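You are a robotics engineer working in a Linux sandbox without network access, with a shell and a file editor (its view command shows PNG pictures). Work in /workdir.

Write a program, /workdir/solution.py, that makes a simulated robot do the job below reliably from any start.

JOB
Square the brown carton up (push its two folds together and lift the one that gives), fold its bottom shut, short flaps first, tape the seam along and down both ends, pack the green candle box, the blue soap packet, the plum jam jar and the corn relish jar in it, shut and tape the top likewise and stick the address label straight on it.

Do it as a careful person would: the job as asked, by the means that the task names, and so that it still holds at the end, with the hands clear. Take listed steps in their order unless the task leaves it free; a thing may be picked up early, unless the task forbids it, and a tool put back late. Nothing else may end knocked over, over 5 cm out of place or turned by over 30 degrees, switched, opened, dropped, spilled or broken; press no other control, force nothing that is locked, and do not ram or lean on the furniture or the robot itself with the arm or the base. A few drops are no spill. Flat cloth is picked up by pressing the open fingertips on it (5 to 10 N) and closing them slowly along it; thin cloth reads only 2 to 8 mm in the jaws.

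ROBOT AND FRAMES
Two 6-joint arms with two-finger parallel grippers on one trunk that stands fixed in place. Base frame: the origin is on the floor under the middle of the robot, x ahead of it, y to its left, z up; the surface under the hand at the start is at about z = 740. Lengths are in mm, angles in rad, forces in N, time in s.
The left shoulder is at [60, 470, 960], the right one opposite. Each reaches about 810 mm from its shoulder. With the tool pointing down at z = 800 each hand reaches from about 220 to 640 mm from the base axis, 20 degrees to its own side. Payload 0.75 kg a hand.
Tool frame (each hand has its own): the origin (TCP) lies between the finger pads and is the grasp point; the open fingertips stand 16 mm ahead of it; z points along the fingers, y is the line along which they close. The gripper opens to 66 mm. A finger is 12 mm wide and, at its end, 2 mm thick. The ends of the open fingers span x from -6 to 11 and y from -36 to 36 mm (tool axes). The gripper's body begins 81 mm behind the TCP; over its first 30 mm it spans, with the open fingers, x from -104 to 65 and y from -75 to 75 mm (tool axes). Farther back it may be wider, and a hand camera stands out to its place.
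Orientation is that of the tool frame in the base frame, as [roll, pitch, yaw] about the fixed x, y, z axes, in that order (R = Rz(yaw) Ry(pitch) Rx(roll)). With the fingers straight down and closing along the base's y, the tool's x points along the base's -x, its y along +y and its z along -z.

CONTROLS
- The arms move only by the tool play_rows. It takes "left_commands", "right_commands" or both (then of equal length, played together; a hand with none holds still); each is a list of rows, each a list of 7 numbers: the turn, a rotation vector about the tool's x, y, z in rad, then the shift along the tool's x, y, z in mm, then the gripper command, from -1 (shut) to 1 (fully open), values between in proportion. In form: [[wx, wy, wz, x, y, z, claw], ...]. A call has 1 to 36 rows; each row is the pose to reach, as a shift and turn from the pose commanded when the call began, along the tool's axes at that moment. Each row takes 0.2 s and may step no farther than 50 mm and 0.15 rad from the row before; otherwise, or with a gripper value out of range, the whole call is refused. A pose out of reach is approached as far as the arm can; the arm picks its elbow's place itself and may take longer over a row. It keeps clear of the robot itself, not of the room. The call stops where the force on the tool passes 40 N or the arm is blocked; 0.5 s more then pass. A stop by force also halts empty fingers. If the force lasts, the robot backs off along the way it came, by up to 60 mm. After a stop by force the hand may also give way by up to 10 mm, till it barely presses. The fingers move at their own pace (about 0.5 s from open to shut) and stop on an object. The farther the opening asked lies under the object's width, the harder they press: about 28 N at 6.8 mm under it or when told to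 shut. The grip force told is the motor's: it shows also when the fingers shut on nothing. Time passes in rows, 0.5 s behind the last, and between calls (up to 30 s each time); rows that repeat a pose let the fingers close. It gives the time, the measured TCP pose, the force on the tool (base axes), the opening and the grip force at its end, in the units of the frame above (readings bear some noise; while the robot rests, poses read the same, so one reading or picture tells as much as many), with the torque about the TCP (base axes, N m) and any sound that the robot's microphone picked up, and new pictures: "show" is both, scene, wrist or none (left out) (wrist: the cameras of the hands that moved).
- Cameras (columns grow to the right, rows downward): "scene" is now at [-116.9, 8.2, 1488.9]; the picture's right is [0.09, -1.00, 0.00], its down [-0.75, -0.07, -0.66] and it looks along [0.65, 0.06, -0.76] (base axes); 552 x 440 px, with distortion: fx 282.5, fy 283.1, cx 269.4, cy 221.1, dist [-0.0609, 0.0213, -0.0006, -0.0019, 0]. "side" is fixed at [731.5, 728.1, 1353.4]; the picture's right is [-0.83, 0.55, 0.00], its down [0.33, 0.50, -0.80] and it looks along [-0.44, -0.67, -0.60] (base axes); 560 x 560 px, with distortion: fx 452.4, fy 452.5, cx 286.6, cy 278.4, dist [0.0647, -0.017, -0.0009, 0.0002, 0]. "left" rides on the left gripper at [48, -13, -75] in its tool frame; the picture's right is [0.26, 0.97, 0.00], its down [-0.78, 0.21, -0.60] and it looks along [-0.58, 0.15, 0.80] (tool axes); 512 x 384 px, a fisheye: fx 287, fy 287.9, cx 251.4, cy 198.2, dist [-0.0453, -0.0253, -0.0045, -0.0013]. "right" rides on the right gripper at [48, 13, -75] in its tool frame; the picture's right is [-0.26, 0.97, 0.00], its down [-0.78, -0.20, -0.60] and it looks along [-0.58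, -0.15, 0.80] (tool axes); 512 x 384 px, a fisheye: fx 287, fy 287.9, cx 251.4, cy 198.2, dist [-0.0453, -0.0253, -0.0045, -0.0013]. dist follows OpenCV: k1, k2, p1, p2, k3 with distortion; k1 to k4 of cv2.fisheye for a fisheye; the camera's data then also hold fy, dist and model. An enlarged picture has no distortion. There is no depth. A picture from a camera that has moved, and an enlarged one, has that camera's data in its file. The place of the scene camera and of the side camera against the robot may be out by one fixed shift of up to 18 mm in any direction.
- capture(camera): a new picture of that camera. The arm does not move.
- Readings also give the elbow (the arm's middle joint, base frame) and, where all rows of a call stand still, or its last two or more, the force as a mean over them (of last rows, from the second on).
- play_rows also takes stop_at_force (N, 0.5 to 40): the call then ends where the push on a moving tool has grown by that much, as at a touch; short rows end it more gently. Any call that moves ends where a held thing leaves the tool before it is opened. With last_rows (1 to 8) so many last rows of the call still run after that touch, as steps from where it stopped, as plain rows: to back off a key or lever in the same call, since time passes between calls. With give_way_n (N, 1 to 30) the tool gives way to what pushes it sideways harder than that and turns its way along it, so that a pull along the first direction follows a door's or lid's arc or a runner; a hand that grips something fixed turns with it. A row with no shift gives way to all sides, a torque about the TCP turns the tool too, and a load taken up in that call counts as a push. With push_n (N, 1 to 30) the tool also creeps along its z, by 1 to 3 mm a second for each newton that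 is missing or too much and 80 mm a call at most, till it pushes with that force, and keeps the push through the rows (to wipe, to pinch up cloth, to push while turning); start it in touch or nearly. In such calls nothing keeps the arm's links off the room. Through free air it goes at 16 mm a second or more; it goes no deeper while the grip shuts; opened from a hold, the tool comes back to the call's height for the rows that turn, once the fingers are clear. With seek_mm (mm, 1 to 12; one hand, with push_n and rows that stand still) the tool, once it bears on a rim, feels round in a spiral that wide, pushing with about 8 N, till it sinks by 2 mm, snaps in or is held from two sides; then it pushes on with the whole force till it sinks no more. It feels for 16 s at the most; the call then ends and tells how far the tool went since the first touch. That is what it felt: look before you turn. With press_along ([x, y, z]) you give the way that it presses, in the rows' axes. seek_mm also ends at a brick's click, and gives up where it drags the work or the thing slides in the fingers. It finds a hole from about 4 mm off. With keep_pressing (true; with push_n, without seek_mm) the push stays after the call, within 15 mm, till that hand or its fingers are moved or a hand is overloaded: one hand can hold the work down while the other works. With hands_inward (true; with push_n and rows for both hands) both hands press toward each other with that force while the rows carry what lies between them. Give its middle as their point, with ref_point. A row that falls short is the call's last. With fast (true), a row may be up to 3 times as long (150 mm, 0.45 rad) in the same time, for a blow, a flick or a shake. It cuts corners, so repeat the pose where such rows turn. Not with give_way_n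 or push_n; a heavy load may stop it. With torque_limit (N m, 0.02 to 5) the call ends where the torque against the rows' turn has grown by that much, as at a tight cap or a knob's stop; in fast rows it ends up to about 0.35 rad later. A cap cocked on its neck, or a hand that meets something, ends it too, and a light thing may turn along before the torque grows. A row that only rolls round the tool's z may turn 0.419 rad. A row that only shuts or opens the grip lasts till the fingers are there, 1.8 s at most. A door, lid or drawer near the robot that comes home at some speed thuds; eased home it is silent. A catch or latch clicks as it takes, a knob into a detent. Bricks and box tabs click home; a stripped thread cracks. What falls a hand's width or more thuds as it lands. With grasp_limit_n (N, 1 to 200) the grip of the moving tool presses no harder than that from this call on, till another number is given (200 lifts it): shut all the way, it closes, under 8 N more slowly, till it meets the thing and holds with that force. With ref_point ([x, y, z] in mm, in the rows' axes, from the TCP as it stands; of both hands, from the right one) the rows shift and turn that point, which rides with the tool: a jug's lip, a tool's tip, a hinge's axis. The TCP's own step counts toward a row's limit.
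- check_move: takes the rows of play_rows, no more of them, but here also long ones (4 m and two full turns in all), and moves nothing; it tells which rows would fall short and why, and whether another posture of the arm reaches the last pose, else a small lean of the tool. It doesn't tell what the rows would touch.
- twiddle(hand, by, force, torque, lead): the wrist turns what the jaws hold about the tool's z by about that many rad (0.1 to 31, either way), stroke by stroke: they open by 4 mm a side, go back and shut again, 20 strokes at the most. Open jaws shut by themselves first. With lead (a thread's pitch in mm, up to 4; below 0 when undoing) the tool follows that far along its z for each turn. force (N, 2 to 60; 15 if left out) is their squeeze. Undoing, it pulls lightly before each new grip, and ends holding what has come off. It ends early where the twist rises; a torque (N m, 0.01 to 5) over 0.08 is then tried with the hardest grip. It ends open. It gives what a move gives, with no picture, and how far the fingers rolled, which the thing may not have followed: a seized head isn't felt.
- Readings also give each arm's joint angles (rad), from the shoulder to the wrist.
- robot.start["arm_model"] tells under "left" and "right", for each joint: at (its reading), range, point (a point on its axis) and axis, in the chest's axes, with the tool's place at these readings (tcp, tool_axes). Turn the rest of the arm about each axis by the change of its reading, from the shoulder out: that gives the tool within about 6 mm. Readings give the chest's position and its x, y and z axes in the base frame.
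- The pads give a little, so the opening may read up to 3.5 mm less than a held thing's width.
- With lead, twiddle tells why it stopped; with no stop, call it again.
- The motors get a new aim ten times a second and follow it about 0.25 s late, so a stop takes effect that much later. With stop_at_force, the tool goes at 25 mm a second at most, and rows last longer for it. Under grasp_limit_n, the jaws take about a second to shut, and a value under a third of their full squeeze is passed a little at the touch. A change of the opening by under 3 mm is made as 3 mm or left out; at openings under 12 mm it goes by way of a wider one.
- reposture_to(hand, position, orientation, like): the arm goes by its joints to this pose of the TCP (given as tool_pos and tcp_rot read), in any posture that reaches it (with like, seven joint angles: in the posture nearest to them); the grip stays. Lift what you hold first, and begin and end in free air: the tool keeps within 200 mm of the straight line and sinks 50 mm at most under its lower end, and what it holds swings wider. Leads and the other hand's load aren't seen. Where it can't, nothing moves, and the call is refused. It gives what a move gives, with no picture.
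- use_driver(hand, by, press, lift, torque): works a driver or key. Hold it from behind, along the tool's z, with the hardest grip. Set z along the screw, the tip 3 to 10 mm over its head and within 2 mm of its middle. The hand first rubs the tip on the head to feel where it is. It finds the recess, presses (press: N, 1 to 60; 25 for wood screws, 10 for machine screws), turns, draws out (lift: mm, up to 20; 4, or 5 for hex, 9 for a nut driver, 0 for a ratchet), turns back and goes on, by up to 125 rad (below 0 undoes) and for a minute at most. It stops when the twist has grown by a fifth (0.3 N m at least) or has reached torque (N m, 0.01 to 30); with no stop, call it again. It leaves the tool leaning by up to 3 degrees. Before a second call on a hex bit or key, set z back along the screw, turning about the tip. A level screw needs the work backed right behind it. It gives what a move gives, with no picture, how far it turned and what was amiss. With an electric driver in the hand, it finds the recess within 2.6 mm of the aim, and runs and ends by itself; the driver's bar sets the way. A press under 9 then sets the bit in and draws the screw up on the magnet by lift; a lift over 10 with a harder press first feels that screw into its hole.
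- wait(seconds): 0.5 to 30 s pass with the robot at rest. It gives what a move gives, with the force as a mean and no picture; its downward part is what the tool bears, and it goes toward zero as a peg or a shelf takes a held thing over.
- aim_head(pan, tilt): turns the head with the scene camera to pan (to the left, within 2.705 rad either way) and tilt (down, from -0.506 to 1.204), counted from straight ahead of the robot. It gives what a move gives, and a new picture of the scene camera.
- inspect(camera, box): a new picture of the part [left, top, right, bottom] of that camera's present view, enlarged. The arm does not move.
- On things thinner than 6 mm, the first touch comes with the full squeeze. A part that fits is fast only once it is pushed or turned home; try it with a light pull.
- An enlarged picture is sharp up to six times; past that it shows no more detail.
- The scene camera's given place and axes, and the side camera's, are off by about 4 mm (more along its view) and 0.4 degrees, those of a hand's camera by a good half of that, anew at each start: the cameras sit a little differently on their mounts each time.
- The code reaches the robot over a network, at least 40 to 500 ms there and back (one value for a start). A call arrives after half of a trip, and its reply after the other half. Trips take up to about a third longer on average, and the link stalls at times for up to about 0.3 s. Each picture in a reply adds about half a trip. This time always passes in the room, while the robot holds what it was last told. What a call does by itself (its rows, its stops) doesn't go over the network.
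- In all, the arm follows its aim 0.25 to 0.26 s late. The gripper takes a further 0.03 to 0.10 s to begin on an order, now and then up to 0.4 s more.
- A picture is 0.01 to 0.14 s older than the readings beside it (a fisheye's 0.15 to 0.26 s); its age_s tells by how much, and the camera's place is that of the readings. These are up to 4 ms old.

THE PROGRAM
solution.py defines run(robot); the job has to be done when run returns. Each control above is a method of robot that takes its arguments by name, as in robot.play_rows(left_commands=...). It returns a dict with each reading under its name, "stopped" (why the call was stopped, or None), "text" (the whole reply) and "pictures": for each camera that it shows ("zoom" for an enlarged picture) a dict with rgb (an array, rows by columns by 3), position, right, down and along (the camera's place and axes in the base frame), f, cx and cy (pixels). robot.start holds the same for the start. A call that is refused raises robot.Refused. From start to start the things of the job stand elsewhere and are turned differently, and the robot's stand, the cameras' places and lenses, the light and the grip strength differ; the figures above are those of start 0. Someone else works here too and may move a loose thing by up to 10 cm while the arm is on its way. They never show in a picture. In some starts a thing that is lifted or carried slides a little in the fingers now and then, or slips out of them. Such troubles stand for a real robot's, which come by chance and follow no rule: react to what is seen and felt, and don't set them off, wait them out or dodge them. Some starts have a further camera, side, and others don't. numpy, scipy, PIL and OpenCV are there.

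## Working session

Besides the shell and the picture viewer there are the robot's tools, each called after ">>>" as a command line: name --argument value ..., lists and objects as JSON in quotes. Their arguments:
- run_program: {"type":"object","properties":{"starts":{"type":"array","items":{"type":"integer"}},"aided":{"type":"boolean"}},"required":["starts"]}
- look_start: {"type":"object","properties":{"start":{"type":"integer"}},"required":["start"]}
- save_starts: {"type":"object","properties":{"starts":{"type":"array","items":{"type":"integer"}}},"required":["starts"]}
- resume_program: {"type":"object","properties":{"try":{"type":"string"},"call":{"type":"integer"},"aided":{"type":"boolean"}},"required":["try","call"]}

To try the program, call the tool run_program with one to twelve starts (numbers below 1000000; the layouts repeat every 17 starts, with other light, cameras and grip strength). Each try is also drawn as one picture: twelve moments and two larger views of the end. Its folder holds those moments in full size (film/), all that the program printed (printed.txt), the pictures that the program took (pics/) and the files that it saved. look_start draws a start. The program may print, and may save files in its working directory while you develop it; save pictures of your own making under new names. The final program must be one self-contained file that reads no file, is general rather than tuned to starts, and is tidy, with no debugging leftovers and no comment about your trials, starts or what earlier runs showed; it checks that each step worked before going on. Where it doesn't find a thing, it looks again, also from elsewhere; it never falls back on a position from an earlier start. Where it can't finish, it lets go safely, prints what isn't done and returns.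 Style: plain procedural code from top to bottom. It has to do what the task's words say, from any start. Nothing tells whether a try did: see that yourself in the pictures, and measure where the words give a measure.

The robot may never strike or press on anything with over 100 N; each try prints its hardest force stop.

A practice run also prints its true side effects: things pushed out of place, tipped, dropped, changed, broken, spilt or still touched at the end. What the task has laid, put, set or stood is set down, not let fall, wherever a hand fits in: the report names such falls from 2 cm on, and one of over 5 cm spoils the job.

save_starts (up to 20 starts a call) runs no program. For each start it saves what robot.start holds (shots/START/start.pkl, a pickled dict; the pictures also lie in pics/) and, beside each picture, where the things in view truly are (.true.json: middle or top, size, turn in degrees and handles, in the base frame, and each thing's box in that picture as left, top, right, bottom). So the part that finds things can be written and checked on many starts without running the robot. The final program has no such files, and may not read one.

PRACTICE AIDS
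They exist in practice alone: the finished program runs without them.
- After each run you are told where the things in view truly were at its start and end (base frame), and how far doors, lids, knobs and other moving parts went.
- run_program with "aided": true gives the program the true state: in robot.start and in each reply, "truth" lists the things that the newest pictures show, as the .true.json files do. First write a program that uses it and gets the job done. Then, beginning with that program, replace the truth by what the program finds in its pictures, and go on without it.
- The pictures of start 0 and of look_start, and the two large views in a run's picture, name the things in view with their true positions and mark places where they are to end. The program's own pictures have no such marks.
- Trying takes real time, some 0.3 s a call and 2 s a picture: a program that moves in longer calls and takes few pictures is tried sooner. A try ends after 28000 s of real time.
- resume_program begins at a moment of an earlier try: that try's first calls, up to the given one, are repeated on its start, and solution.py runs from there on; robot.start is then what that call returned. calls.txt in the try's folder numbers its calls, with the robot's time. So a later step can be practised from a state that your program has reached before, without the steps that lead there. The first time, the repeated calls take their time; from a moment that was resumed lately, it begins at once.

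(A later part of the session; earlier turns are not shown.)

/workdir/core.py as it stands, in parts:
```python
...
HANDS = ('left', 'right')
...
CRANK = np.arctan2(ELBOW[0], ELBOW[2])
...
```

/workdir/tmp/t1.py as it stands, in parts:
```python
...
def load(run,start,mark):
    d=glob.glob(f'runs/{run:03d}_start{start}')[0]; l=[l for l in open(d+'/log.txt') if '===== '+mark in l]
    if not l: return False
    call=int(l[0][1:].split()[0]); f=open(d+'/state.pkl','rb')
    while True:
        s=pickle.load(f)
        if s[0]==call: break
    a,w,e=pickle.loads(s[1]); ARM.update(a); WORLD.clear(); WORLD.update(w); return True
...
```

```bash
cd /workdir && cat look1.py work5.py dev.py
```

```text
# ------------------------------------------------------------------ looking

ERRORS = {'left': np.zeros(12), 'right': np.zeros(12), 'scene': np.zeros(6)}


def spin(degrees):
    return Rotation.from_rotvec(np.radians(degrees)).as_matrix()


def moved(picture, pivot, change):
    """The picture with its camera shifted by change[:3] and turned about a pivot by change[3:]."""
    R = spin(change[3:])
    return {**picture, 'position': pivot + change[:3] + R @ (picture['position'] - pivot),
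            'axes': R @ picture['axes']}


def influences(hand, q):
    """How a hand's camera shifts and turns for a degree of each joint, and for errors of its mount."""
    position, R = forward(hand, q)
    columns = [10 * np.r_[p - position, np.degrees(rotvec(M @ R.T))]
               for p, M in (forward(hand, q + d) for d in np.radians(np.eye(6) / 10))]
    return np.c_[np.array(columns).T, np.kron(np.eye(2), R)]


def glance(hand):
    LINK['reply'] = LINK['robot'].wait(seconds=0.5)
    reply = LINK['robot'].capture(camera=hand)
    return moved(develop(reply, hand), reading(hand)[0], influences(hand, joints(hand)) @ ERRORS[hand])


def zoom(point, half):
    """An enlarged picture from the head, half mm to either side of a point."""
    view = WORLD['view']
    size = view['size']
    reach = half * view['f'] / ((point - view['position']) @ view['axes'][:, 2]) * size / size[0]
    centre = np.clip(project(view, point), reach, size - 1 - reach)
    reply = LINK['robot'].inspect(camera='scene', box=[int(v) for v in (*centre - reach, *centre + reach)])
    picture = develop(reply, 'zoom')
    return moved(picture, picture['position'], ERRORS['scene'])


def viewing_postures(hand, point, direction, spread, distance):
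    """Postures from which a hand's camera looks at a point, about along a direction."""
    rng, found = np.random.default_rng(1), []
    mount, view = np.array([48, -13 * SIDE[hand], -75]), axes([-0.58, 0.15 * SIDE[hand], 0.8], Y)
    for _ in range(600):
        ray = unit(direction + [*rng.normal(0, spread, 2), 0])
        R = axes(ray, rng.normal(size=3)) @ view.T
        position = point - distance * ray - R @ mount
        found += [q for q in postures(hand, position, R)
                  if position[0] > 250 and joint_margin(q) > 0.3 and q[4] > 0.4 and abs(q[3]) < 1.7 and q[2] > 0.7]
    if not found:
        raise Trouble(f'the {hand} camera cannot be brought to see {point.round()}')
    room = clearance(hand, found, OPEN, ('arm',)).min(0)
    return np.array(found)[room >= min(50, np.median(room))]


def most_unlike(found, count):
    picked = [found[0]]
    while len(picked) < count:
        picked.append(found[np.argmax(np.min([np.linalg.norm((found - q) / found.std(0), axis=1) for q in picked], 0))])
    return sorted(picked, key=lambda q: q[5])


def camera_error(picture, pivot, parts, guess, doubt):
    """How the camera would have to be moved to see the carton where it was thought to be."""
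    return fit(picture, evidence(picture, like_flat_card(picture)),
               lambda x: list((np.array(parts) - pivot - x[:3]) @ spin(x[3:]) + pivot),
               guess, [40, 40, 40, 6, 6, 6], [reach for reach in (40, 30, 20, 12, 8, 5, 4, 4) if reach <= doubt])


def solve_errors(views, parts):
    """Put what the cameras see down to the joints' offsets, the mounts and the carton's own place."""
    columns = {'left': slice(0, 12), 'right': slice(12, 24), 'scene': slice(24, 30)}
    spread = np.array([0.7, 0.2, 0.2, 2, 2, 2, 2, 2, 2, 0.3, 0.3, 0.3] * 2 + [8, 8, 8, 0.3, 0.3, 0.3, 50, 50, 5])
    errors = np.zeros(33)
    for doubt in (40, 20, 8):
        normal, right, good = np.diag(spread**-2), np.zeros(33), []
        for camera, picture, pivot, influence in views:
            slopes = np.zeros((6, 33))
            slopes[:, columns[camera]] = influence
            slopes[:, 30:] = -np.c_[np.eye(6)[:, :2], np.r_[np.radians(np.cross(Z, pivot - WORLD['box']['middle'])), Z]]
            error, certainty, match = camera_error(picture, pivot, parts, slopes @ errors, doubt)
            if doubt == 8: log('   view', camera, error, error - slopes @ errors, round(match, 2))
            if match > 0.6:
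                certainty = np.linalg.inv(np.linalg.inv(certainty) + np.diag([0.5, 0.5, 0.5, 0.15, 0.15, 0.15])**2)
                normal += slopes.T @ certainty @ slopes
                right += slopes.T @ certainty @ error
                good.append(camera)
        errors = np.linalg.solve(normal, right)
    if min(good.count(hand) for hand in HANDS) < 3:
        raise Trouble('the cameras do not agree on the carton')
    return {camera: errors[part] for camera, part in columns.items()}


def calibrate():
    """Each hand's camera and the head look at the flat carton, so that all three agree on places."""
    middle, views = WORLD['box']['middle'], []
    for hand in HANDS:
        for q in most_unlike(viewing_postures(hand, middle, -Z, 0.4, 330), 5):
            travel(hand, q, OPEN)
            views.append((hand, glance(hand), reading(hand)[0], influences(hand, joints(hand))))
        park(hand)
    picture = look_at_carton()
    if np.linalg.norm(WORLD['box']['middle'] - middle) > 4:
        raise Trouble('the carton was moved')
    views.append(('scene', picture, picture['position'], np.eye(6)))
    ERRORS.update(solve_errors(views, carton_parts('lying', carton_guess())))
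    for hand in HANDS:
        offset = ARM[hand]['offset'] = np.radians(ERRORS[hand][:6])
        q = ARM[hand]['q'] + offset
        ARM[hand].update(q=q, target=ARM[hand]['target'] + offset, aim=(*forward(hand, q), OPEN))
    look_at_carton()
    look_at_goods()
    look_at('address label')
    look_for(['leaflet'], WORLD['things']['leaflet'][0], 340)


def carton_guess(yaw=0, wall=0):
    box = WORLD['box']
    return np.r_[box['middle'], yaw_of(box['u']) + yaw, box['wall'] + wall, box['folds'],
                 [90 * (box['state'] == 'upright')] * 4]


def find_carton(picture, yaws, walls, reach):
    state, flat = WORLD['box']['state'], WORLD['box']['wall'] < 5 and walls == (0,)
    upper, lower = {'lying': (1, 1), 'standing': (10, 4), 'upright': (12, 0.1)}[state]
    spread = [30, 30, 0.1 if state == 'lying' else 1, 10, 0.1 if flat else 2 if state == 'upright' else 10,
              *[upper] * 4, *[lower] * 4]
    likeness = like_flat_card(picture) if flat else like_card(picture)
    return locate(picture, evidence(picture, likeness), lambda x: carton_parts(state, x),
                  [carton_guess(yaw, wall) for yaw in yaws for wall in walls], spread, reach)


def look_at_carton(yaws=(0, -12, 12), walls=(0,), reach=130):
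    for half in (290, 380, 480):
        picture = zoom(WORLD['blocks']['carton'][0], half)
        x, match, _ = find_carton(picture, yaws, walls, reach)
        saw_carton(x, match)
        if match > 0.5:
            set_box(middle=x[:2], u=heading(x[3]), wall=x[4])
            return picture
        yaws, walls, reach = range(-48, 49, 12), (0, -20, 20), reach + 60
    raise Trouble('the carton is not to be seen')


def likeliest(picture, changes, yaws=(0,)):
    """Of some changes that may have come over the carton, the first, unless a picture speaks for another."""
    before, marks = WORLD['box'], []
    for change in changes:
        WORLD['box'] = {**before, **change}
        marks.append(find_carton(picture, yaws, (0,), 30 * len(yaws))[2])
    WORLD['box'] = before
    log('   marks', np.round(marks))
    marks[0] += 0.08 * abs(marks[0])
    return changes[int(np.argmax(marks))]


def set_thing(name, x):
    centre, R = np.array([x[0], x[1], TABLE + LOOKS[name][1]]), turn(Z, x[2])
    WORLD['things'][name] = centre, x[2]
    if name == 'address label':
        WORLD['blocks']['feeder'] = block(centre + R @ [0, 14, -37], [120, 142, 78], R)
    elif name == 'leaflet':
        WORLD['blocks'][name] = block(centre + R @ turn(Y, -54) @ [0, 0, -30], [336, 426, 66], R @ turn(Y, -54))
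    else:
        WORLD['blocks'][name] = block(centre, GOODS.get(name, (307, 125, 58)), R)


def find(picture, name, place, yaws, reach):
    """Look for a thing round a place in a picture, note it if it is there, and say how well it matches."""
    likeness = LOOKS[name][2](picture)
    signs = 2 * likeness - 1 if name == 'address label' else evidence(picture, likeness)
    if 'jar' in name:
        centre, yaw = WORLD['things']['red tape gun']
        signs = np.minimum(signs, 1 - silhouette(picture, thing_parts('red tape gun', [*centre[:2], yaw])))
    x, match, _ = locate(picture, signs, lambda x: thing_parts(name, x), [(*place[:2], yaw) for yaw in yaws],
                         [30, 30, 0.1 if 'jar' in name else 15], reach)
    saw_thing(name, x, match)
    if name == 'address label':
        match -= 0.3  # the bare feeder has white on it too
    if match > 0.3:
        set_thing(name, x)
    return match


def turns_of(name, yaw):
    return [0] if 'jar' in name else yaw + np.arange(-80, 81, 16) / (1.6 if name in ('leaflet', 'address label') else 1)


def look_for(names, place, half, yaw=0):
    """Find things with the head camera, in ever wider views."""
    for wider in (1, 1.35, 1.8):
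        picture = zoom(place, wider * half)
        names = [name for name in names if find(picture, name, place, turns_of(
            name, WORLD['things'].get(name, (place, yaw))[1]), 1.2 * wider * half) <= 0.3]
        if not names:
            return
    raise Trouble(f'the {names[0]} is not to be seen')


def look_at(name):
    look_for([name], WORLD['things'][name][0], 260 if name == 'red tape gun' else 180)


def look_at_goods():
    names = [name for name in ('red tape gun', *GOODS) if name in WORLD['blocks']]
    places = np.array([WORLD['things'][name][0] for name in names])
    if names:
        look_for(names, (places.min(0) + places.max(0)) / 2, 300)


def look_from_hand(name):
    """Where the left hand's camera does not see a thing close by, the head looks for it."""
    centre, yaw = WORLD['things'][name]
    match = find(glance('left'), name, centre, [yaw], 30)
    if match < (0.3 if np.linalg.norm(WORLD['things'][name][0] - centre) < 12 else 0.6):
        set_thing(name, [*centre[:2], yaw])
        if WORLD.pop('confirmed', None) != name:
            park('left')
            look_at_goods()
            WORLD['confirmed'] = np.linalg.norm(WORLD['things'][name][0] - centre) < 8 and name


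def choose_station():
    WORLD['station'] = np.array([np.clip(WORLD['box']['middle'][0] - 55, 365, 392), 5, TABLE])


def survey():
    """Find everything on the table."""
    WORLD.update(blocks={}, things={})
    CASTS.clear()
    park(*HANDS)
    view = develop(LINK['robot'].aim_head(pan=0.0, tilt=0.9), 'scene')
    WORLD['view'] = {key: view[key] for key in ('position', 'axes', 'f', 'middle', 'size')}
    set_box(state='lying', middle=on_plane(view, view['middle'] + [0, 20], TABLE), u=Y, wall=2.2, folds=[0, 0, 0, 0])
    look_at_carton(range(-30, 31, 15), reach=250)
    look_at_carton()
    middle = WORLD['box']['middle']
    look_for(['red tape gun', *GOODS], middle + [60, 390, 0], 340, -90)
    look_for(['address label'], middle + [100, -300, 75], 260, -90)
    look_for(['leaflet'], middle + [360, 0, 130], 420)
    choose_station()


# ------------------------------------------------------------ the whole job

def set_down():
    """Put what the left hand holds back where it was taken."""
    if not WORLD['held'] or gap('left') < 12:
        return
    name, keys = WORLD['held']
    if name in GOODS:
        nudge('left', max(0, keys[1][0][2] + 200 - aim('left')[0][2]) * Z)
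        travel('left', choose('left', [keys[:2]])[1], 0)
        move('left', shifted(keys[1], Z, 0), step=12)
        let_go(keys[1][2])
    else:
        (a, b, c), (u, n) = where(pose('left')[0] + pose('left')[1] @ WORLD['hold'][0]), box_axes()
        nudge('left', (c < 3 and abs(a) > 110) * np.sign(a) * max(0, 150 - abs(a)) * u)
        nudge('left', (a > 130) * max(0, 130 - b) * n)
        nudge('left', max(0, 50 - c) * Z)
        put_gun_back()
    set_thing(name, [*WORLD['things'][name][0][:2], WORLD['things'][name][1]])


def give_up_load():
    """What cannot be put back is lowered until something bears it."""
    if WORLD['held']:
        name, WORLD['held'], ARM['left']['load'] = WORLD['held'][0], None, None
        set_thing(name, [*WORLD['things'][name][0][:2], WORLD['things'][name][1]])
        if gap('left') > 12:
            feel({'left': -Z}, 400, 5)


def back_off(hand):
    if aim(hand)[2] == 0 and gap(hand) > 1:
        jaws(hand, min(OPEN, gap(hand) + 25))
    withdraw(hand, 30, step=10)
    nudge(hand, 50 * Z, step=15)


def stand_back():
    """After a mishap, stop pressing, let go and take the hands clear, as far as that can be done."""
    ease(*HANDS)
    for act, *arguments in ((back_off, 'right'), *[(set_down,)] * 3, (give_up_load,), (back_off, 'left'),
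                            (park, 'right'), (park, 'left')):
        try:
            act(*arguments)
        except Trouble as trouble:
            print(trouble)


def look_again():
    """Find the carton, in any of the states that a mishap may have left it in, and the loose things."""
    yaws = range(-45, 46, 15)
    set_box(**likeliest(zoom(WORLD['blocks']['carton'][0], 400), [{}, *WORLD['doubts']], yaws))
    look_at_carton(yaws, reach=200)
    look_at_goods()


def attempt(step, *arguments):
    """Each step can be begun again from what the cameras show."""
    WORLD['doubts'] = []
    for mishaps in range(4):
        try:
            if mishaps and 'station' in WORLD:
                look_again()
            return step(*arguments)
        except (Trouble, LINK['robot'].Refused) as trouble:
            print(f'{step.__name__}: {trouble}'); log_trouble(trouble)
            stand_back()
    raise Trouble('given up')


def seal():
    """Shut the long flaps and tape them, unless that is done; tape over what is left bare."""
    if WORLD['taped'] != WORLD['box']['state']:
        if WORLD['box']['folds'][0] < 0:
            shut_top()
        else:
            fold_long_flaps()
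        tape_seam()
    for passes in range(3):
        bare = bare_places()
        if not bare.any():
            return look_at_goods()
        if bare.mean() > 0.6:
            WORLD['taped'] = None
        if passes == 2 or not WORLD['taped']:
            raise Trouble('the tape does not cover the seam and both ends')
        look_at_goods()
        hold_taped_seam()
        tape_seam()


def turn_top_up():
    if WORLD['box']['state'] == 'standing':
        clear_goods()
        if yaw_of(WORLD['box']['u']) > 39:
            turn_back()
        turn_over()


JOB = {'finding the things': [(survey,), (calibrate,)],
       'squaring the carton up': [(open_carton,)],
       'shutting and taping the bottom': [(fold_bottom_short_flaps,), (turn_for_taping,), (seal,)],
       'turning the carton over': [(turn_top_up,), (turn_for_taping,), (spread_flaps,)],
       **{f'packing the {name}': [(pack, name)] for name in PLACES},
       'shutting and taping the top': [(seal,)],
       'sticking the label on': [(lay_label,), (press_label,)]}


def run(robot):
    connect(robot)
    WORLD.update(blocks={}, things={}, held=None, taped=None)
    for done, steps in enumerate(JOB.values()):
        try:
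            for step in steps:
                attempt(*step)
        except Trouble:
            print('Not done:', ', '.join(list(JOB)[done:]))
            return
    print('The carton is packed, taped and labelled.')


# ================= development harness (never in the final program) =================
import pickle, base64, traceback
np.set_printoptions(precision=1, suppress=True, linewidth=200)
DRY = globals().get('DRY', False)
def wrap(degrees, period=360):
    return (degrees + period / 2) % period - period / 2


def log(*a):
    if DRY:
        if 'option' in str(a[0]): print(*a)
    else:
        with open('log.txt', 'a') as f: print(f"[{LINK.get('calls',0)} {LINK['reply']['time']}]", *a, file=f)
def save_state():
    if DRY: return
    with open('state.pkl', 'ab') as f: pickle.dump((LINK['calls'], pickle.dumps((ARM, {**WORLD, 'casts': CASTS}, ERRORS))), f)
class Counting:
    def __init__(s, robot): s._r = robot
    def __getattr__(s, n):
        f = getattr(s._r, n)
        if n in ('start', 'Refused'): return f
        def call(**kw):
            r = f(**kw); LINK['calls'] += 1
            if r.get('pictures'): LINK['last_truth'] = r.get('truth', [])
            x = [l[:170] for l in r['text'].split('\n') if l.startswith(('stopped', 'heard')) or any(w in l for w in ('leant', 'out of reach', 'short', 'block', 'hot', 'overload'))]
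            if x: log('!!', x)
            if n == 'play_rows' and not DRY:
                with open('forces.pkl', 'ab') as g: pickle.dump((LINK['calls'], {h: (ARM[h]['command'], r[h + '_joint angles'], r[h + '_tool_pos'], r[h + '_tcp_rot'], r[h + '_contact_force'], r[h + '_wrist_torque']) for h in HANDS}), g)
            if r.get('pictures') and not DRY:
                with open('truth.pkl', 'ab') as g: pickle.dump((LINK['calls'], LINK.get('stage'), r.get('truth', []), {h: (joints(h), gap(h), reading(h)) for h in HANDS}, {**WORLD.get('box', {}), 'errors': dict(ERRORS), 'hold': WORLD.get('hold'), 'things': dict(WORLD.get('things', {}))}), g)
            return r
        return call
def note(tag):
    if DRY: return
    log(tag, *[f"{h[0]}: e={pose(h)[0]-aim(h)[0]} F={np.array(LINK['reply'][h+'_contact_force']).round()} gap={gap(h):.0f}" for h in HANDS])
_choose = choose
def choose(hand, options, skip=('carton', 'arm'), held=False):
    i, q = _choose(hand, options, skip, held); keys = options[i]; Q = trace(hand, keys, q)
    c = clearances(hand, Q, max(k[2] for k in keys), skip); c = {n: round(v.min()) for n, v in c.items() if v.min() < (5 if DRY else 15) and (n != 'table' or (LINK['stage'] == 'turn_over' and v.min() < -3)) and (n!='stand' or v.min()<-12)}
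    m = min(map(joint_margin, Q)); b = np.abs(Q[:, 4]).min()
    e = Q[:,2].min()-CRANK
    if DRY and not globals().get('VERBOSE'):
        w = {**{n.split()[-2 if ' ' in n else 0]: v for n, v in c.items() if v < 0}, **({'m': round(m, 2)} if m < 0.08 else {}), **({'q4': round(b, 2)} if b < 0.12 else {}), **({'el': round(e, 2)} if e < 0.25 else {})}
        LINK.setdefault('warn', {})[LINK['stage'] + ':' + hand[0] + (str(len(WORLD['blocks'])) + '+' * (ARM[hand]['load'] is not None) if 'pack' in LINK['stage'] else '')] = ','.join(f'{k}={v}' for k, v in w.items())
    else: log(f"   {LINK.get('stage')} {hand} option {i}/{len(options)} margin {m:.2f} q4 {b:.2f} elbow {e:.2f}", c)
    return i, q
def true_carton():
    T = {t['name']: t for t in LINK.get('last_truth', [])}
    if 'brown carton' not in T: return None
    t = T['brown carton']; state = WORLD['box']['state']
    s = ' '.join(''.join(w[0] for w in n.split()[2:]) + f"={v['now']:.0f}" for n, v in sorted(T.items()) if n.startswith('brown carton') and 'flap' in n and abs(v['now']) > 1.5 and (state != 'upright' or 'top' in n or abs(v['now'] - 90) > 3))
    ws = [abs(k - T['brown carton ' + w + ' wall']['now']) for w, k in (('left', 0), ('right', 0), ('back', 180)) if 'brown carton ' + w + ' wall' in T]
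    wall = ws[0] if ws else WORLD['box']['wall']; u = -heading(t['yaw']); c = np.array(t['centre'])
    if state == 'upright': u, wall = -u, 180 - wall
    m = c - 85 * cosd(wall) * u if t['tilt'] < 45 else c - 86.7 * (u * cosd(wall) + np.cross(Z, u) * sind(wall))
    return m, u, wall, (f"tilt={t['tilt']} z={t['foot_top_z'][0]:.0f} " if t['tilt'] not in (0, 90) or round(t['foot_top_z'][0]) not in (740, 741, 742, 825, 826) else '') + s
def saw_carton(x, match):
    t = true_carton()
    log(f"look {x[:2].round()} yaw {x[3]:.0f} wall {x[4]:.0f} m {match:.2f}", *(['err', np.r_[x[:2] - t[0][:2], wrap(x[3] - yaw_of(t[1])), x[4] - t[2]].round(), t[3]] if t else []))
def saw_thing(name, x, match):
    t = {t['name']: t for t in LINK.get('last_truth', [])}.get(name)
    log(f"   saw {name.split()[-2:][0]} {x.round()} m {match:.2f}", *(['err', np.r_[x[:2] - t['centre'][:2], 0 if 'jar' in name else wrap(x[2] - t['yaw'], 180)].round()] if t else []))
def saw_held(x, match, held):
    t = {t['name']: t for t in LINK.get('last_truth', [])}.get('red tape gun'); p, R = pose('left'); P = lambda v: p + R @ (x[:3] + held @ (v - GRIP)); M = np.array([*box_axes(), Z])
    if t: ec, eh = M @ (P(np.zeros(3)) - t['centre']), M @ (P(np.array([-93.3, -17.2, 0])) - t['handles'][0])
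    log(f'   held {x.round()} m {match:.2f} roller', where(P(ROLLER)).round(), *(['err c', ec.round(), 'h', eh.round()] if t else []))
def side_zoom(P, half):
    pic = WORLD.get('side')
    if pic is None: return zoom(P, half)
    c = project(pic, P); w = half * pic['f'] / np.linalg.norm(P - pic['position'])
    try: LINK['robot'].inspect(camera='side', box=[int(max(0, c[0] - w)), int(max(0, c[1] - w)), int(min(559, c[0] + w)), int(min(559, c[1] + w))])
    except LINK['robot'].Refused: LINK['calls'] += 0
def peek(side=False):
    if DRY: return
    (side_zoom if side else zoom)(WORLD['blocks']['carton'][0], 290); t = true_carton()
    if t: log(f'   true {t[0][:2].round()} yaw {yaw_of(t[1]):.0f} wall {t[2]:.0f}', t[3])
def run(robot):
    LINK['calls'] = globals().get('CALLS', 0); connect(Counting(robot)); WORLD.update(blocks={}, things={}, held=None, taped=None, doubts=[])
    if not DRY and 'side' in robot.start.get('pictures', {}): WORLD['side'] = {k: v for k, v in develop(robot.start, 'side').items() if k in ('position', 'f', 'middle', 'axes')}
    if 'SAVED' in globals():
        a, w, e = pickle.loads(base64.b64decode(SAVED)); ARM.update(a); WORLD.update(w); ERRORS.update(e); CASTS.update(w.get('casts', {}))
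    for stage in STAGES:
        LINK['stage'] = stage
        if not DRY: log('=====', stage); save_state()
        try: eval(stage) if '(' in stage else attempt(*eval(stage.rstrip('2') + ','))
        except Trouble as e:
            print('TROUBLE in', stage, e, [f.name+':'+str(f.lineno) for f in traceback.extract_tb(e.__traceback__)[2:]]); log('TROUBLE', e); return finish()
    if not DRY: log('===== end'); save_state(); print('done', LINK['reply']['time']); finish()
def log_trouble(e):
    t = ' '.join(f.name + ':' + str(f.lineno) for f in traceback.extract_tb(e.__traceback__)[1:]); log('TROUBLE', e, t)
    if DRY: print(t)
def _staged(name):
    f = globals()[name]
    def g(*a):
        LINK['stage'] = name
        if not DRY: log('=====', name + '()' + ' ' * (WORLD['box']['state'] == 'upright' and name not in ('shut_top', 'turn_over')) + '#' * (WORLD['box']['state'] == 'upright' and name not in ('shut_top', 'turn_over'))); save_state()
        return f(*a)
    globals()[name] = g
for _n in 'free_carton square_up stand_up fold_long_flaps shut_top bring_gun take_gun tape_near_end tape_along tape_far_end put_gun_back turn_back turn_over'.split(): _staged(_n)
def finish():
    if not DRY and 'carton' in WORLD['blocks']: log('END'); peek(); peek(True)
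def check(hand, keys):
    Q = trace(hand, [aim(hand), *keys], ARM[hand]['q'])
    if Q is None: return
    c = clearances(hand, Q, 22, ('carton',)); c = {n: round(v.min()) for n, v in c.items() if v.min() < 10 and (n != 'stand' or v.min() < -12)}
    m = min(map(joint_margin, Q)); b = np.abs(Q[:, 4]).min()
    if min([0,*[v + 12 * (n in ('stand', 'arm')) - 10 * (n == 'leaflet') for n, v in c.items()]]) < -6 or m < 0.1 or b < 0.15 or Q[:,2].min()-CRANK < 0.35: log(f"   {LINK.get('stage')} option: check {where(keys[-1][0]+keys[-1][1]@WORLD['hold'][0]).round()} margin {m:.2f} q4 {b:.2f} elbow {Q[:,2].min()-CRANK:.2f}", c)
def see_roller(P=None):
    if not DRY: (zoom if P is not None and where(P)[0] < 0 else side_zoom)(pose('left')[0] + pose('left')[1] @ WORLD['hold'][0] if P is None else P, 130)
DRY_WIDTH = {'take_gun': 22}
def see_goods():
    if DRY: return
    for t in LINK['robot'].capture(camera='left').get('truth', []):
        if t['name'] in GOODS and t['name'] not in WORLD['blocks']: log('   in', t['name'], where(np.array(t['centre'])).round(), round(wrap(t['yaw'] - yaw_of(WORLD['box']['u']), 180)), t['tilt'])
def see_label(tag):
    if DRY: return
    note(tag); (side_zoom if tag in ('end', 'up 40', 'up 10') else zoom)(pose('right')[0] if tag != 'end' else at(0, 0, 0), 130); t = {t['name']: t for t in LINK['last_truth']}.get('address label')
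    if t: log('   label', where(np.array(t['centre'])).round(), round(t['yaw'] - yaw_of(WORLD['box']['u'])), t['tilt'], t['foot_top_z'])
```

>>> save_starts --starts '[96]'

```text
shots/96: start.pkl, pics/000_scene.true.json, pics/000_right.true.json, pics/000_left.true.json, pics/000_side.true.json
```

```bash
cd /workdir && export OMP_NUM_THREADS=1 && cat > tmp/sp.py <<'E'
import pickle, glob, numpy as np, sys
exec(open('core.py').read())
np.set_printoptions(precision=2, suppress=True, linewidth=200)
for f in sorted(glob.glob('shots/*/start.pkl'), key=lambda s:int(s.split('/')[1])):
    s = pickle.load(open(f,'rb'))
    out=[]
    for h in HANDS:
        q=np.delete(np.array(s[h+'_joint angles']),2)
        out.append(f"{h[0]} {q} {np.round(s[h+'_tool_pos'])} el {q[2]-CRANK:.2f}")
    print(f.split('/')[1], *out)
E
python3 tmp/sp.py; cat runs/102_start96/printed.txt
```

```text
0 l [ 0.28 -0.25  1.76  0.    1.64  0.28] [ 331.  391. 1082.] el 1.57 r [1.13 0.74 0.73 0.   1.69 1.13] [289.  20. 973.] el 0.54
1 l [ 0.3  -0.19  1.8  -0.    1.54  0.3 ] [ 345.  382. 1054.] el 1.61 r [0.99 0.7  0.71 0.   1.75 0.98] [ 353.  -26. 1000.] el 0.51
2 l [0.55 0.06 1.62 0.   1.47 0.55] [ 378.  275. 1023.] el 1.43 r [1.08 0.46 0.93 0.   1.77 1.08] [ 286.  -49. 1058.] el 0.73
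3 l [0.52 0.16 1.47 0.   1.53 0.52] [ 410.  270. 1030.] el 1.28 r [1.08 0.45 0.94 0.   1.77 1.07] [ 286.  -51. 1060.] el 0.74
4 l [ 0.29 -0.07  1.53  0.    1.7   0.29] [ 379.  375. 1098.] el 1.34 r [1.   0.73 0.74 0.   1.68 0.99] [353. -17. 973.] el 0.55
5 l [-0.07 -0.26  1.93  0.    1.49 -0.06] [ 336.  488. 1036.] el 1.73 r [-0.   -0.07  1.75  0.    1.48 -0.  ] [ 395. -471. 1032.] el 1.55
6 l [0.7  0.1  1.5  0.   1.56 0.7 ] [ 355.  221. 1046.] el 1.30 r [1.06 0.34 1.09 0.   1.72 1.06] [ 280.  -77. 1065.] el 0.90
7 l [ 0.38 -0.15  1.75  0.    1.55  0.38] [ 350.  354. 1057.] el 1.55 r [1.11 0.7  0.52 0.   1.94 1.11] [ 290.   -6. 1055.] el 0.32
8 l [0.88 0.17 1.48 0.   1.5  0.88] [ 318.  156. 1022.] el 1.28 r [ 0.93  0.41  1.18 -0.    1.57  0.93] [ 342.  -93. 1005.] el 0.99
9 l [0.87 0.1  1.29 0.   1.76 0.87] [ 308.  177. 1106.] el 1.09 r [0.9  0.24 1.47 0.   1.45 0.89] [ 326. -139.  995.] el 1.27
10 l [0.47 0.23 1.48 0.   1.45 0.47] [435. 279. 998.] el 1.28 r [1.05 0.25 1.24 0.   1.67 1.05] [ 272.  -98. 1062.] el 1.04
11 l [ 0.45 -0.1   1.84  0.    1.42  0.45] [ 350.  332. 1017.] el 1.64 r [1.14 0.75 0.7  0.   1.7  1.13] [289.  23. 973.] el 0.51
12 l [ 0.25 -0.28  2.02  0.    1.41  0.25] [ 320.  404. 1013.] el 1.83 r [1.   0.76 0.69 0.   1.71 1.  ] [354. -12. 973.] el 0.50
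13 l [ 0.66 -0.09  1.55  0.    1.7   0.65] [ 319.  271. 1098.] el 1.36 r [1.02 0.92 0.4  0.   1.84 1.02] [354.   7. 972.] el 0.20
14 l [0.87 0.07 1.4  0.   1.69 0.87] [ 304.  182. 1085.] el 1.20 r [0.96 0.54 1.07 0.   1.54 0.95] [349. -59. 974.] el 0.88
15 l [0.25 0.04 1.54 0.   1.58 0.25] [ 415.  378. 1056.] el 1.35 r [1.11 0.67 0.63 0.   1.86 1.11] [ 290.   -5. 1039.] el 0.44
16 l [ 0.29 -0.25  1.9   0.    1.5   0.29] [ 330.  389. 1042.] el 1.70 r [1.13 0.74 0.73 0.   1.69 1.13] [288.  20. 973.] el 0.53
96 l [ 0.15  0.01  1.76 -0.    1.38  0.15] [411. 418. 998.] el 1.57 r [1.02 1.   0.23 0.   1.93 1.02] [354.  13. 973.] el 0.03
survey: the right hand cannot reach [366.   1. 980.]
the right hand cannot reach [354.  13. 983.]
the right hand cannot reach [366.   1. 980.]
survey: the right hand cannot reach [366.   1. 980.]
the right hand cannot reach [354.  13. 983.]
the right hand cannot reach [366.   1. 980.]
survey: the right hand cannot reach [366.   1. 980.]
the right hand cannot reach [354.  13. 983.]
the right hand cannot reach [366.   1. 980.]
survey: the right hand cannot reach [366.   1. 980.]
the right hand cannot reach [354.  13. 983.]
the right hand cannot reach [366.   1. 980.]
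TROUBLE in survey given up []
```

```bash
cd /workdir && cat work2.py
```

```text
# ------------------------------------------------------------------- taping
# Gun axes: x runs from the handle to the nose, y toward the roll, z up while it lies.

ROLLER = np.array([141, -50.5, 0])
GRIP = np.array([-55, -17, -4.0])
HELD = (turn(Y, 14) @ np.diag([1.0, -1, -1])).T  # the gun's axes in those of the tool
RAISINGS = [(toward, draw) for toward in (-119, -102) for draw in (0.7, 0.3)]
GUN_BALLS = np.array([(141, -50, -14, 14), (141, -50, 14, 14), (110, -35, 0, 30), (32, 8, 0, 58),
                      (-35, -15, -5, 26), (-90, -17, 0, 16), (-140, -17, 0, 16)], float)
GUN_HULL = np.array([centre + radius * heading(yaw) + z * Z for yaw in range(0, 360, 15)
                     for centre, radius, zs in ((ROLLER, 12, (-28, 26)), ([32, 8, 0], 54, (-24, 24))) for z in zs]
                    + [(-35, -35, -29), (-35, 10, -29)])


def gun_axes(yaw, dip, roll):
    return turn(Z, yaw) @ turn(Y, dip) @ turn(X, roll)


def gun_key(roller, G):
    """The key that brings the held gun's roller to a point and its axes to G."""
    offset, held = WORLD['hold']
    R = G @ held.T
    return roller - R @ offset, R, 0


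def taping_key(a, b, c, dip, twist=0, swing=0):
    """The gun leans against the way the wrist gives; it also gives in the jaws like a spring, which twist winds up."""
    u, n = box_axes()
    position, R, opening = gun_key(at(a, b, c), turn(u, 2) @ gun_axes(yaw_of(-u) + swing, dip, 90))
    return position, turn(-n, twist) @ R, opening


def raising_keys(toward, draw):
    """The gun is too heavy to lift lying flat, so it is turned upright with its nose on the table.

    Where it lies far out or points outward, the hand is canted to reach it.
    """
    centre, yaw = WORLD['things']['red tape gun']
    lying = gun_axes(yaw, 0, 0)
    reach = np.linalg.norm((centre + lying @ GRIP - shoulder('left'))[:2])
    cant = np.clip(max((reach - 525) / 3.6, (yaw + 76) / 3), 0, 22)
    keys = []
    for dip, roll, share, height in ((0, cant, 0, -cant / 3), (10, 1.5 * cant, 0, 0), (25, 10 + 1.3 * cant, 0, 0),
                                     (42, 28 + cant, 0.15, 0), (60, 42 + cant / 2, 0.4, 0), (74, 60, 0.7, 35),
                                     (80, 90, 1, 90)):
        G = gun_axes(yaw + share * (toward - yaw), dip, roll)
        nose = centre + lying @ (ROLLER + draw * (1 - cosd(dip)) * (GRIP - ROLLER))
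        nose[2] = TABLE + height - ((GUN_HULL - ROLLER) @ G.T)[:, 2].min()
        keys.append(gun_key(nose, G))
    return keys + [shifted(keys[-1], 30 * Z), gun_key(nose + 110 * Z, gun_axes(-130, 82, 90))]


def grip(name, options, width, skip=('arm',)):
    """Shut the left jaws on a thing by the best of the lists of keys, whose second key is the grip."""
    for _ in range(4):
        keys = approach({'left': options}, lambda: look_from_hand(name), (*skip, name))['left']
        try:
            move('left', keys[1], step=15)
            if lag('left', -Z) < 8:
                jaws('left', 0)
            if aim('left')[2] == 0 and abs(gap('left') - width) < 7:
                WORLD['held'] = name, keys
                return keys
        except Trouble as trouble:
            print(trouble)
        move('left', shifted(aim('left'), 0, OPEN), shifted(aim('left'), 0, OPEN), keys[0])
        park('left')
        look_at_goods()
    raise Trouble(f'the {name} cannot be gripped')


def take_gun():
    WORLD['hold'] = HELD @ (ROLLER - GRIP), HELD

    def options():
        taping = [taping_key(0, 150, 60, 85), taping_key(-160, 0, 0, 92), taping_key(150, 0, -35, 0)]
        return [[shifted(up[0], 60 * Z, 54), shifted(up[0], 0, 54), *up, *taping]
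                for up in (raising_keys(*way) for way in RAISINGS)]

    keys = grip('red tape gun', options, 22, ('carton', 'arm'))
    ARM['left']['load'] = np.c_[(GUN_BALLS[:, :3] - GRIP) @ HELD.T, GUN_BALLS[:, 3]]
    del WORLD['blocks']['red tape gun']
    WORLD.setdefault('gun home', WORLD['things']['red tape gun'])
    move('left', *keys[3:9], step=15, bend=4.5)
    move('left', *keys[9:11], step=25, bend=4.5)
    note('gun up')


def look_at_held_gun():
    """See how the gun hangs in the hand, where it can slip and swing; say how well it matches."""
    (position, R), (offset, held) = pose('left'), WORLD['hold']
    parts = [*LOOKS['red tape gun'][0][:2], slab((32, -50, -24), (125, -40, 24))]
    if gap('left') < 12:
        raise Trouble('the tape gun is not in the hand')

    def model(x):
        return [position + (x[:3] + (part - GRIP) @ (spin(x[3:]) @ HELD).T) @ R.T for part in parts]

    def fit_from(guess):
        return fit(picture, signs, model, guess, [5, 4, 6, 3, 8, 3], (40, 30, 20, 12, 8, 5, 4, 4))

    picture = zoom(position + R @ (offset - held @ ROLLER), 210)
    signs = evidence(picture, LOOKS['red tape gun'][2](picture))
    last = np.r_[offset - held @ (ROLLER - GRIP), np.degrees(rotvec(held @ HELD.T))]
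    x, _, match = fit_from(last - np.clip(last / 2, -5, 5))
    slipped = max((fit_from([slide, 0, out, 0, swing, 0]) for slide in (0, 25, 50) for out in (0, 25)
                   for swing in (-40, -20, 0, 20)), key=lambda found: found[2] - np.linalg.norm(found[0][:3]) / 300)
    if match < 0.36 or slipped[2] > match + 0.17:
        x, _, match = slipped
    held = spin(x[3:]) @ HELD
    saw_held(x, match, held)
    if match > 0.36:
        WORLD['hold'] = x[:3] + held @ (ROLLER - GRIP), held
    return match


def roll(*places, step=8):
    keys = [taping_key(*place) for place in places]
    check('left', keys)
    LINK['heard'] = ''
    move('left', *keys, step=step, bend=4.5)
    log('   roller', where(pose('left')[0] + pose('left')[1] @ WORLD['hold'][0]).round(), 'lag', [round(lag('left', d)) for d in (*box_axes(), Z)], 'F', [round(push('left', d)) for d in (*box_axes(), Z)], round(gap('left'),1), LINK['heard'][-40:])
    return LINK['heard']


def aim_gun(*place):
    """Bring the roller to a place in free air, and put right how the gun is seen to hang there."""
    for _ in range(3):
        move('left', taping_key(*place), step=15, bend=4.5)
        settle('left')
        before = WORLD['hold']
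        if look_at_held_gun() < 0.15:
            raise Trouble('the tape gun hangs askew')
        if np.linalg.norm(WORLD['hold'][0] - before[0]) < 4 and angle_between(WORLD['hold'][1], before[1]) < 3:
            return


def on_seam(a, c):
    return a, 8, c, np.interp(a, [-112, -80, 119], [84, 82, 78])


def press_roller(a):
    """Step the roller down onto the seam until it bears with 8 N; return the height that it is aimed at."""
    look_at_carton()
    aim_gun(*on_seam(a, 26))
    least = lag('left', -Z)
    for c in range(22, -46, -4):
        roll(on_seam(a, c))
        least = min(least, lag('left', -Z))
        if lag('left', -Z) - least > 8 * give('left', Z) or (DRY and c < -8):
            return c
    raise Trouble('the roller felt nothing')


def tab_end():
    """The top's tape ends above where the bottom's comes up."""
    return -55 if WORLD['box']['state'] == 'standing' else -39


def bring_gun():
    """Take the gun to the near end; where it slides in the jaws on the way, it is laid down and taken anew."""
    way = [(40, 170, 50, 85), (-120, 120, 50, 90), (-165, 20, 25, 90)]
    for allowed in (19, 22, 25, np.inf):
        take_gun()
        roll(*way, step=25)
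        aim_gun(*on_near_wall(-165, -20))
        offset, held = WORLD['hold']
        if np.linalg.norm((offset - held @ (ROLLER - GRIP))[::2]) < allowed:
            return
        roll(*way[::-1], step=25)
        put_gun_back()


def on_near_wall(a, c, twist=0):
    return a, 5, c, 87, twist, 7


def tape_near_end():
    """Start the tape low on the near wall; the right hand keeps the carton from sliding.

    The roller presses until it begins to pry the jaws open and the tape is heard to rip off the roll.
    """
    bear('right', 21)
    for pry in (0.7, 1.5, 2.5):
        roll(on_near_wall(-158, tab_end()), on_near_wall(-143, tab_end()))
        free, heard = gap('left'), ''
        for twist in range(3, 25, 3):
            heard += roll(on_near_wall(-127, tab_end(), twist), step=4)
            if gap('left') > free + pry or (DRY and twist > 8):
                break
        if 'rip' in heard and 'rip' in roll(on_near_wall(-127, -12, twist), step=4) or DRY:
            break
        roll(on_near_wall(-150, -20))
        aim_gun(*on_near_wall(-165, -20))
    roll(on_near_wall(-127, -5, twist), on_near_wall(-128, 7), (-116, 5, 24, 86), step=4)


def tape_along():
    """The roller and the first stretch of tape hold the flaps, so the right hand can make way."""
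    c = press_roller(-112)
    roll(on_seam(-92, c))
    ease('right')
    u, n = box_axes()
    move('right', *[shifted(aim('right'), way) for way in (30 * Z + 10 * u, 45 * Z + 45 * u, 60 * Z + 45 * u - 150 * n)])
    for a in np.linspace(-50, 116, 5):
        if 'rip' not in roll(on_seam(a, c)) and not DRY:
            roll(on_seam(a, 26))
            c = press_roller(a - 60)
            roll(on_seam(a, c))


def tape_far_end():
    """Dab the tape over the far edge, roll it down and tip the blade against it; the right hand backs the carton."""
    def stop_keys(R):
        return [tips_at(at(a, 0, c), R, OPEN) for a, c in ((-165, 20), (-140, -22), (-122, -22))]

    look_at_carton()
    keys = approach({'right': lambda: [stop_keys(slanting(0, lean, flip)) for lean in (50, 40, 30) for flip in (-1, 1)]},
                    look_at_carton)['right']
    roll((119, 0, 30, 70), step=12)
    for force in (7.5, 9, 10.5):
        roll((155, 0, 35, 35), (150, 0, 24, 0), step=12)
        look_at_carton()
        u = WORLD['box']['u']
        move('right', *stop_keys(keys[0][1])[1:], step=10)
        look_at_held_gun()
        roll((152, 0, 22, 0))
        aim_gun(152, 0, 6, 0)
        free = lag('left', -u)
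        for c in range(-2, -31, -7):
            roll((152, 0, c, 0), (152, 0, c, 0), (118, 0, c, 0), step=5)
            pressed = lag('left', -u) - free
            deep = 118 - np.clip(1.3 * (force * give('left', u) - pressed), 0, 14) * (pressed > 5)
            roll((deep, 0, c, 0), step=4)
            if c + lag('left', -Z) < -7 and lag('left', -u) - free > 5 + (118 - deep) / 5 or (DRY and c < -5):
                break
        heard = roll((deep, 0, tab_end() - np.clip(lag('left', -Z), 2, 8), 0), step=4)
        if 'rip' in heard and lag('left', -Z) < 9.5 or force > 10 or DRY:
            break
        roll((deep + 25, 0, tab_end(), 30), (165, 0, tab_end(), 50), (160, 0, 30, 50))
    roll((deep + 16, 0, tab_end() + 4, 30), (deep + 16, 0, tab_end() + 4, 62, -8), step=5)
    roll((170, 0, tab_end(), 60), (165, 30, 50, 70), step=15)
    withdraw('right', 60)


def lowering_keys():
    """With its nose on the table, the gun swings back in the jaws to how it was taken."""
    offset, held = WORLD['hold']
    WORLD['hold'] = offset + (HELD - held) @ (ROLLER - GRIP), HELD
    options = [[aim('left'), *raising_keys(*way)[::-1]] for way in RAISINGS]
    return options[choose('left', options, ('carton', 'arm', 'leaflet'), held=True)[0]]


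def put_gun_back():
    """A gun that lay at the end of the arm's reach is laid down a little nearer."""
    centre, yaw = WORLD['gun home']
    out = (centre - shoulder('left')) * [1, 1, 0]
    centre = centre - unit(out) * np.clip(np.linalg.norm(out) - 550, 5, 22)
    WORLD['things']['red tape gun'] = centre, yaw
    move('left', lowering_keys()[1], step=25, bend=4.5)
    settle('left')
    look_at_held_gun()
    keys = lowering_keys()
    move('left', *keys[1:3], step=25, bend=4.5)
    move('left', *keys[3:], step=12, bend=4.5)
    set_thing('red tape gun', [*centre[:2], yaw])
    let_go(54)
    nudge('left', 80 * Z)


def is_bare(picture, places):
    """Tape is redder than the card to either side of it, and less yellow where it glares; places are (a, c)."""
    def excess(colour):
        on, beside = (np.median(sample(picture[colour], project(picture, np.array(
            [[at(a, b, c) for b in across] for a, c in places]))), 1) for across in (range(-14, 15, 4), (-60, -45, 45, 60)))
        return on - beside

    signs = excess('red') - np.minimum(excess('yellow'), 0) / 3
    log('   tape', (100 * signs).round())
    return signs < 0.035


def bare_places():
    """The head looks at the seam and the near end, the left hand at the far end."""
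    u, n = box_axes()
    tab = np.array([(LONG / 2 + CARD, c) for c in (-10, -21, -32)])
    views = viewing_postures('left', at(LONG / 2, 0, -20), -u - 0.7 * n - 0.8 * Z, 0.15, 220)
    travel('left', min(views, key=lambda q: np.abs(q - ARM['left']['q']).sum()), OPEN)
    far_end = glance('left')
    park(*HANDS)
    return np.r_[is_bare(look_at_carton(), [*tab * [-1, 1], *[(a, 1) for a in np.linspace(-108, 108, 16)]]),
                 is_bare(far_end, tab)]


def tape_seam():
    bring_gun()
    tape_near_end()
    tape_along()
    WORLD['taped'] = WORLD['box']['state']
    tape_far_end()
    put_gun_back()
```

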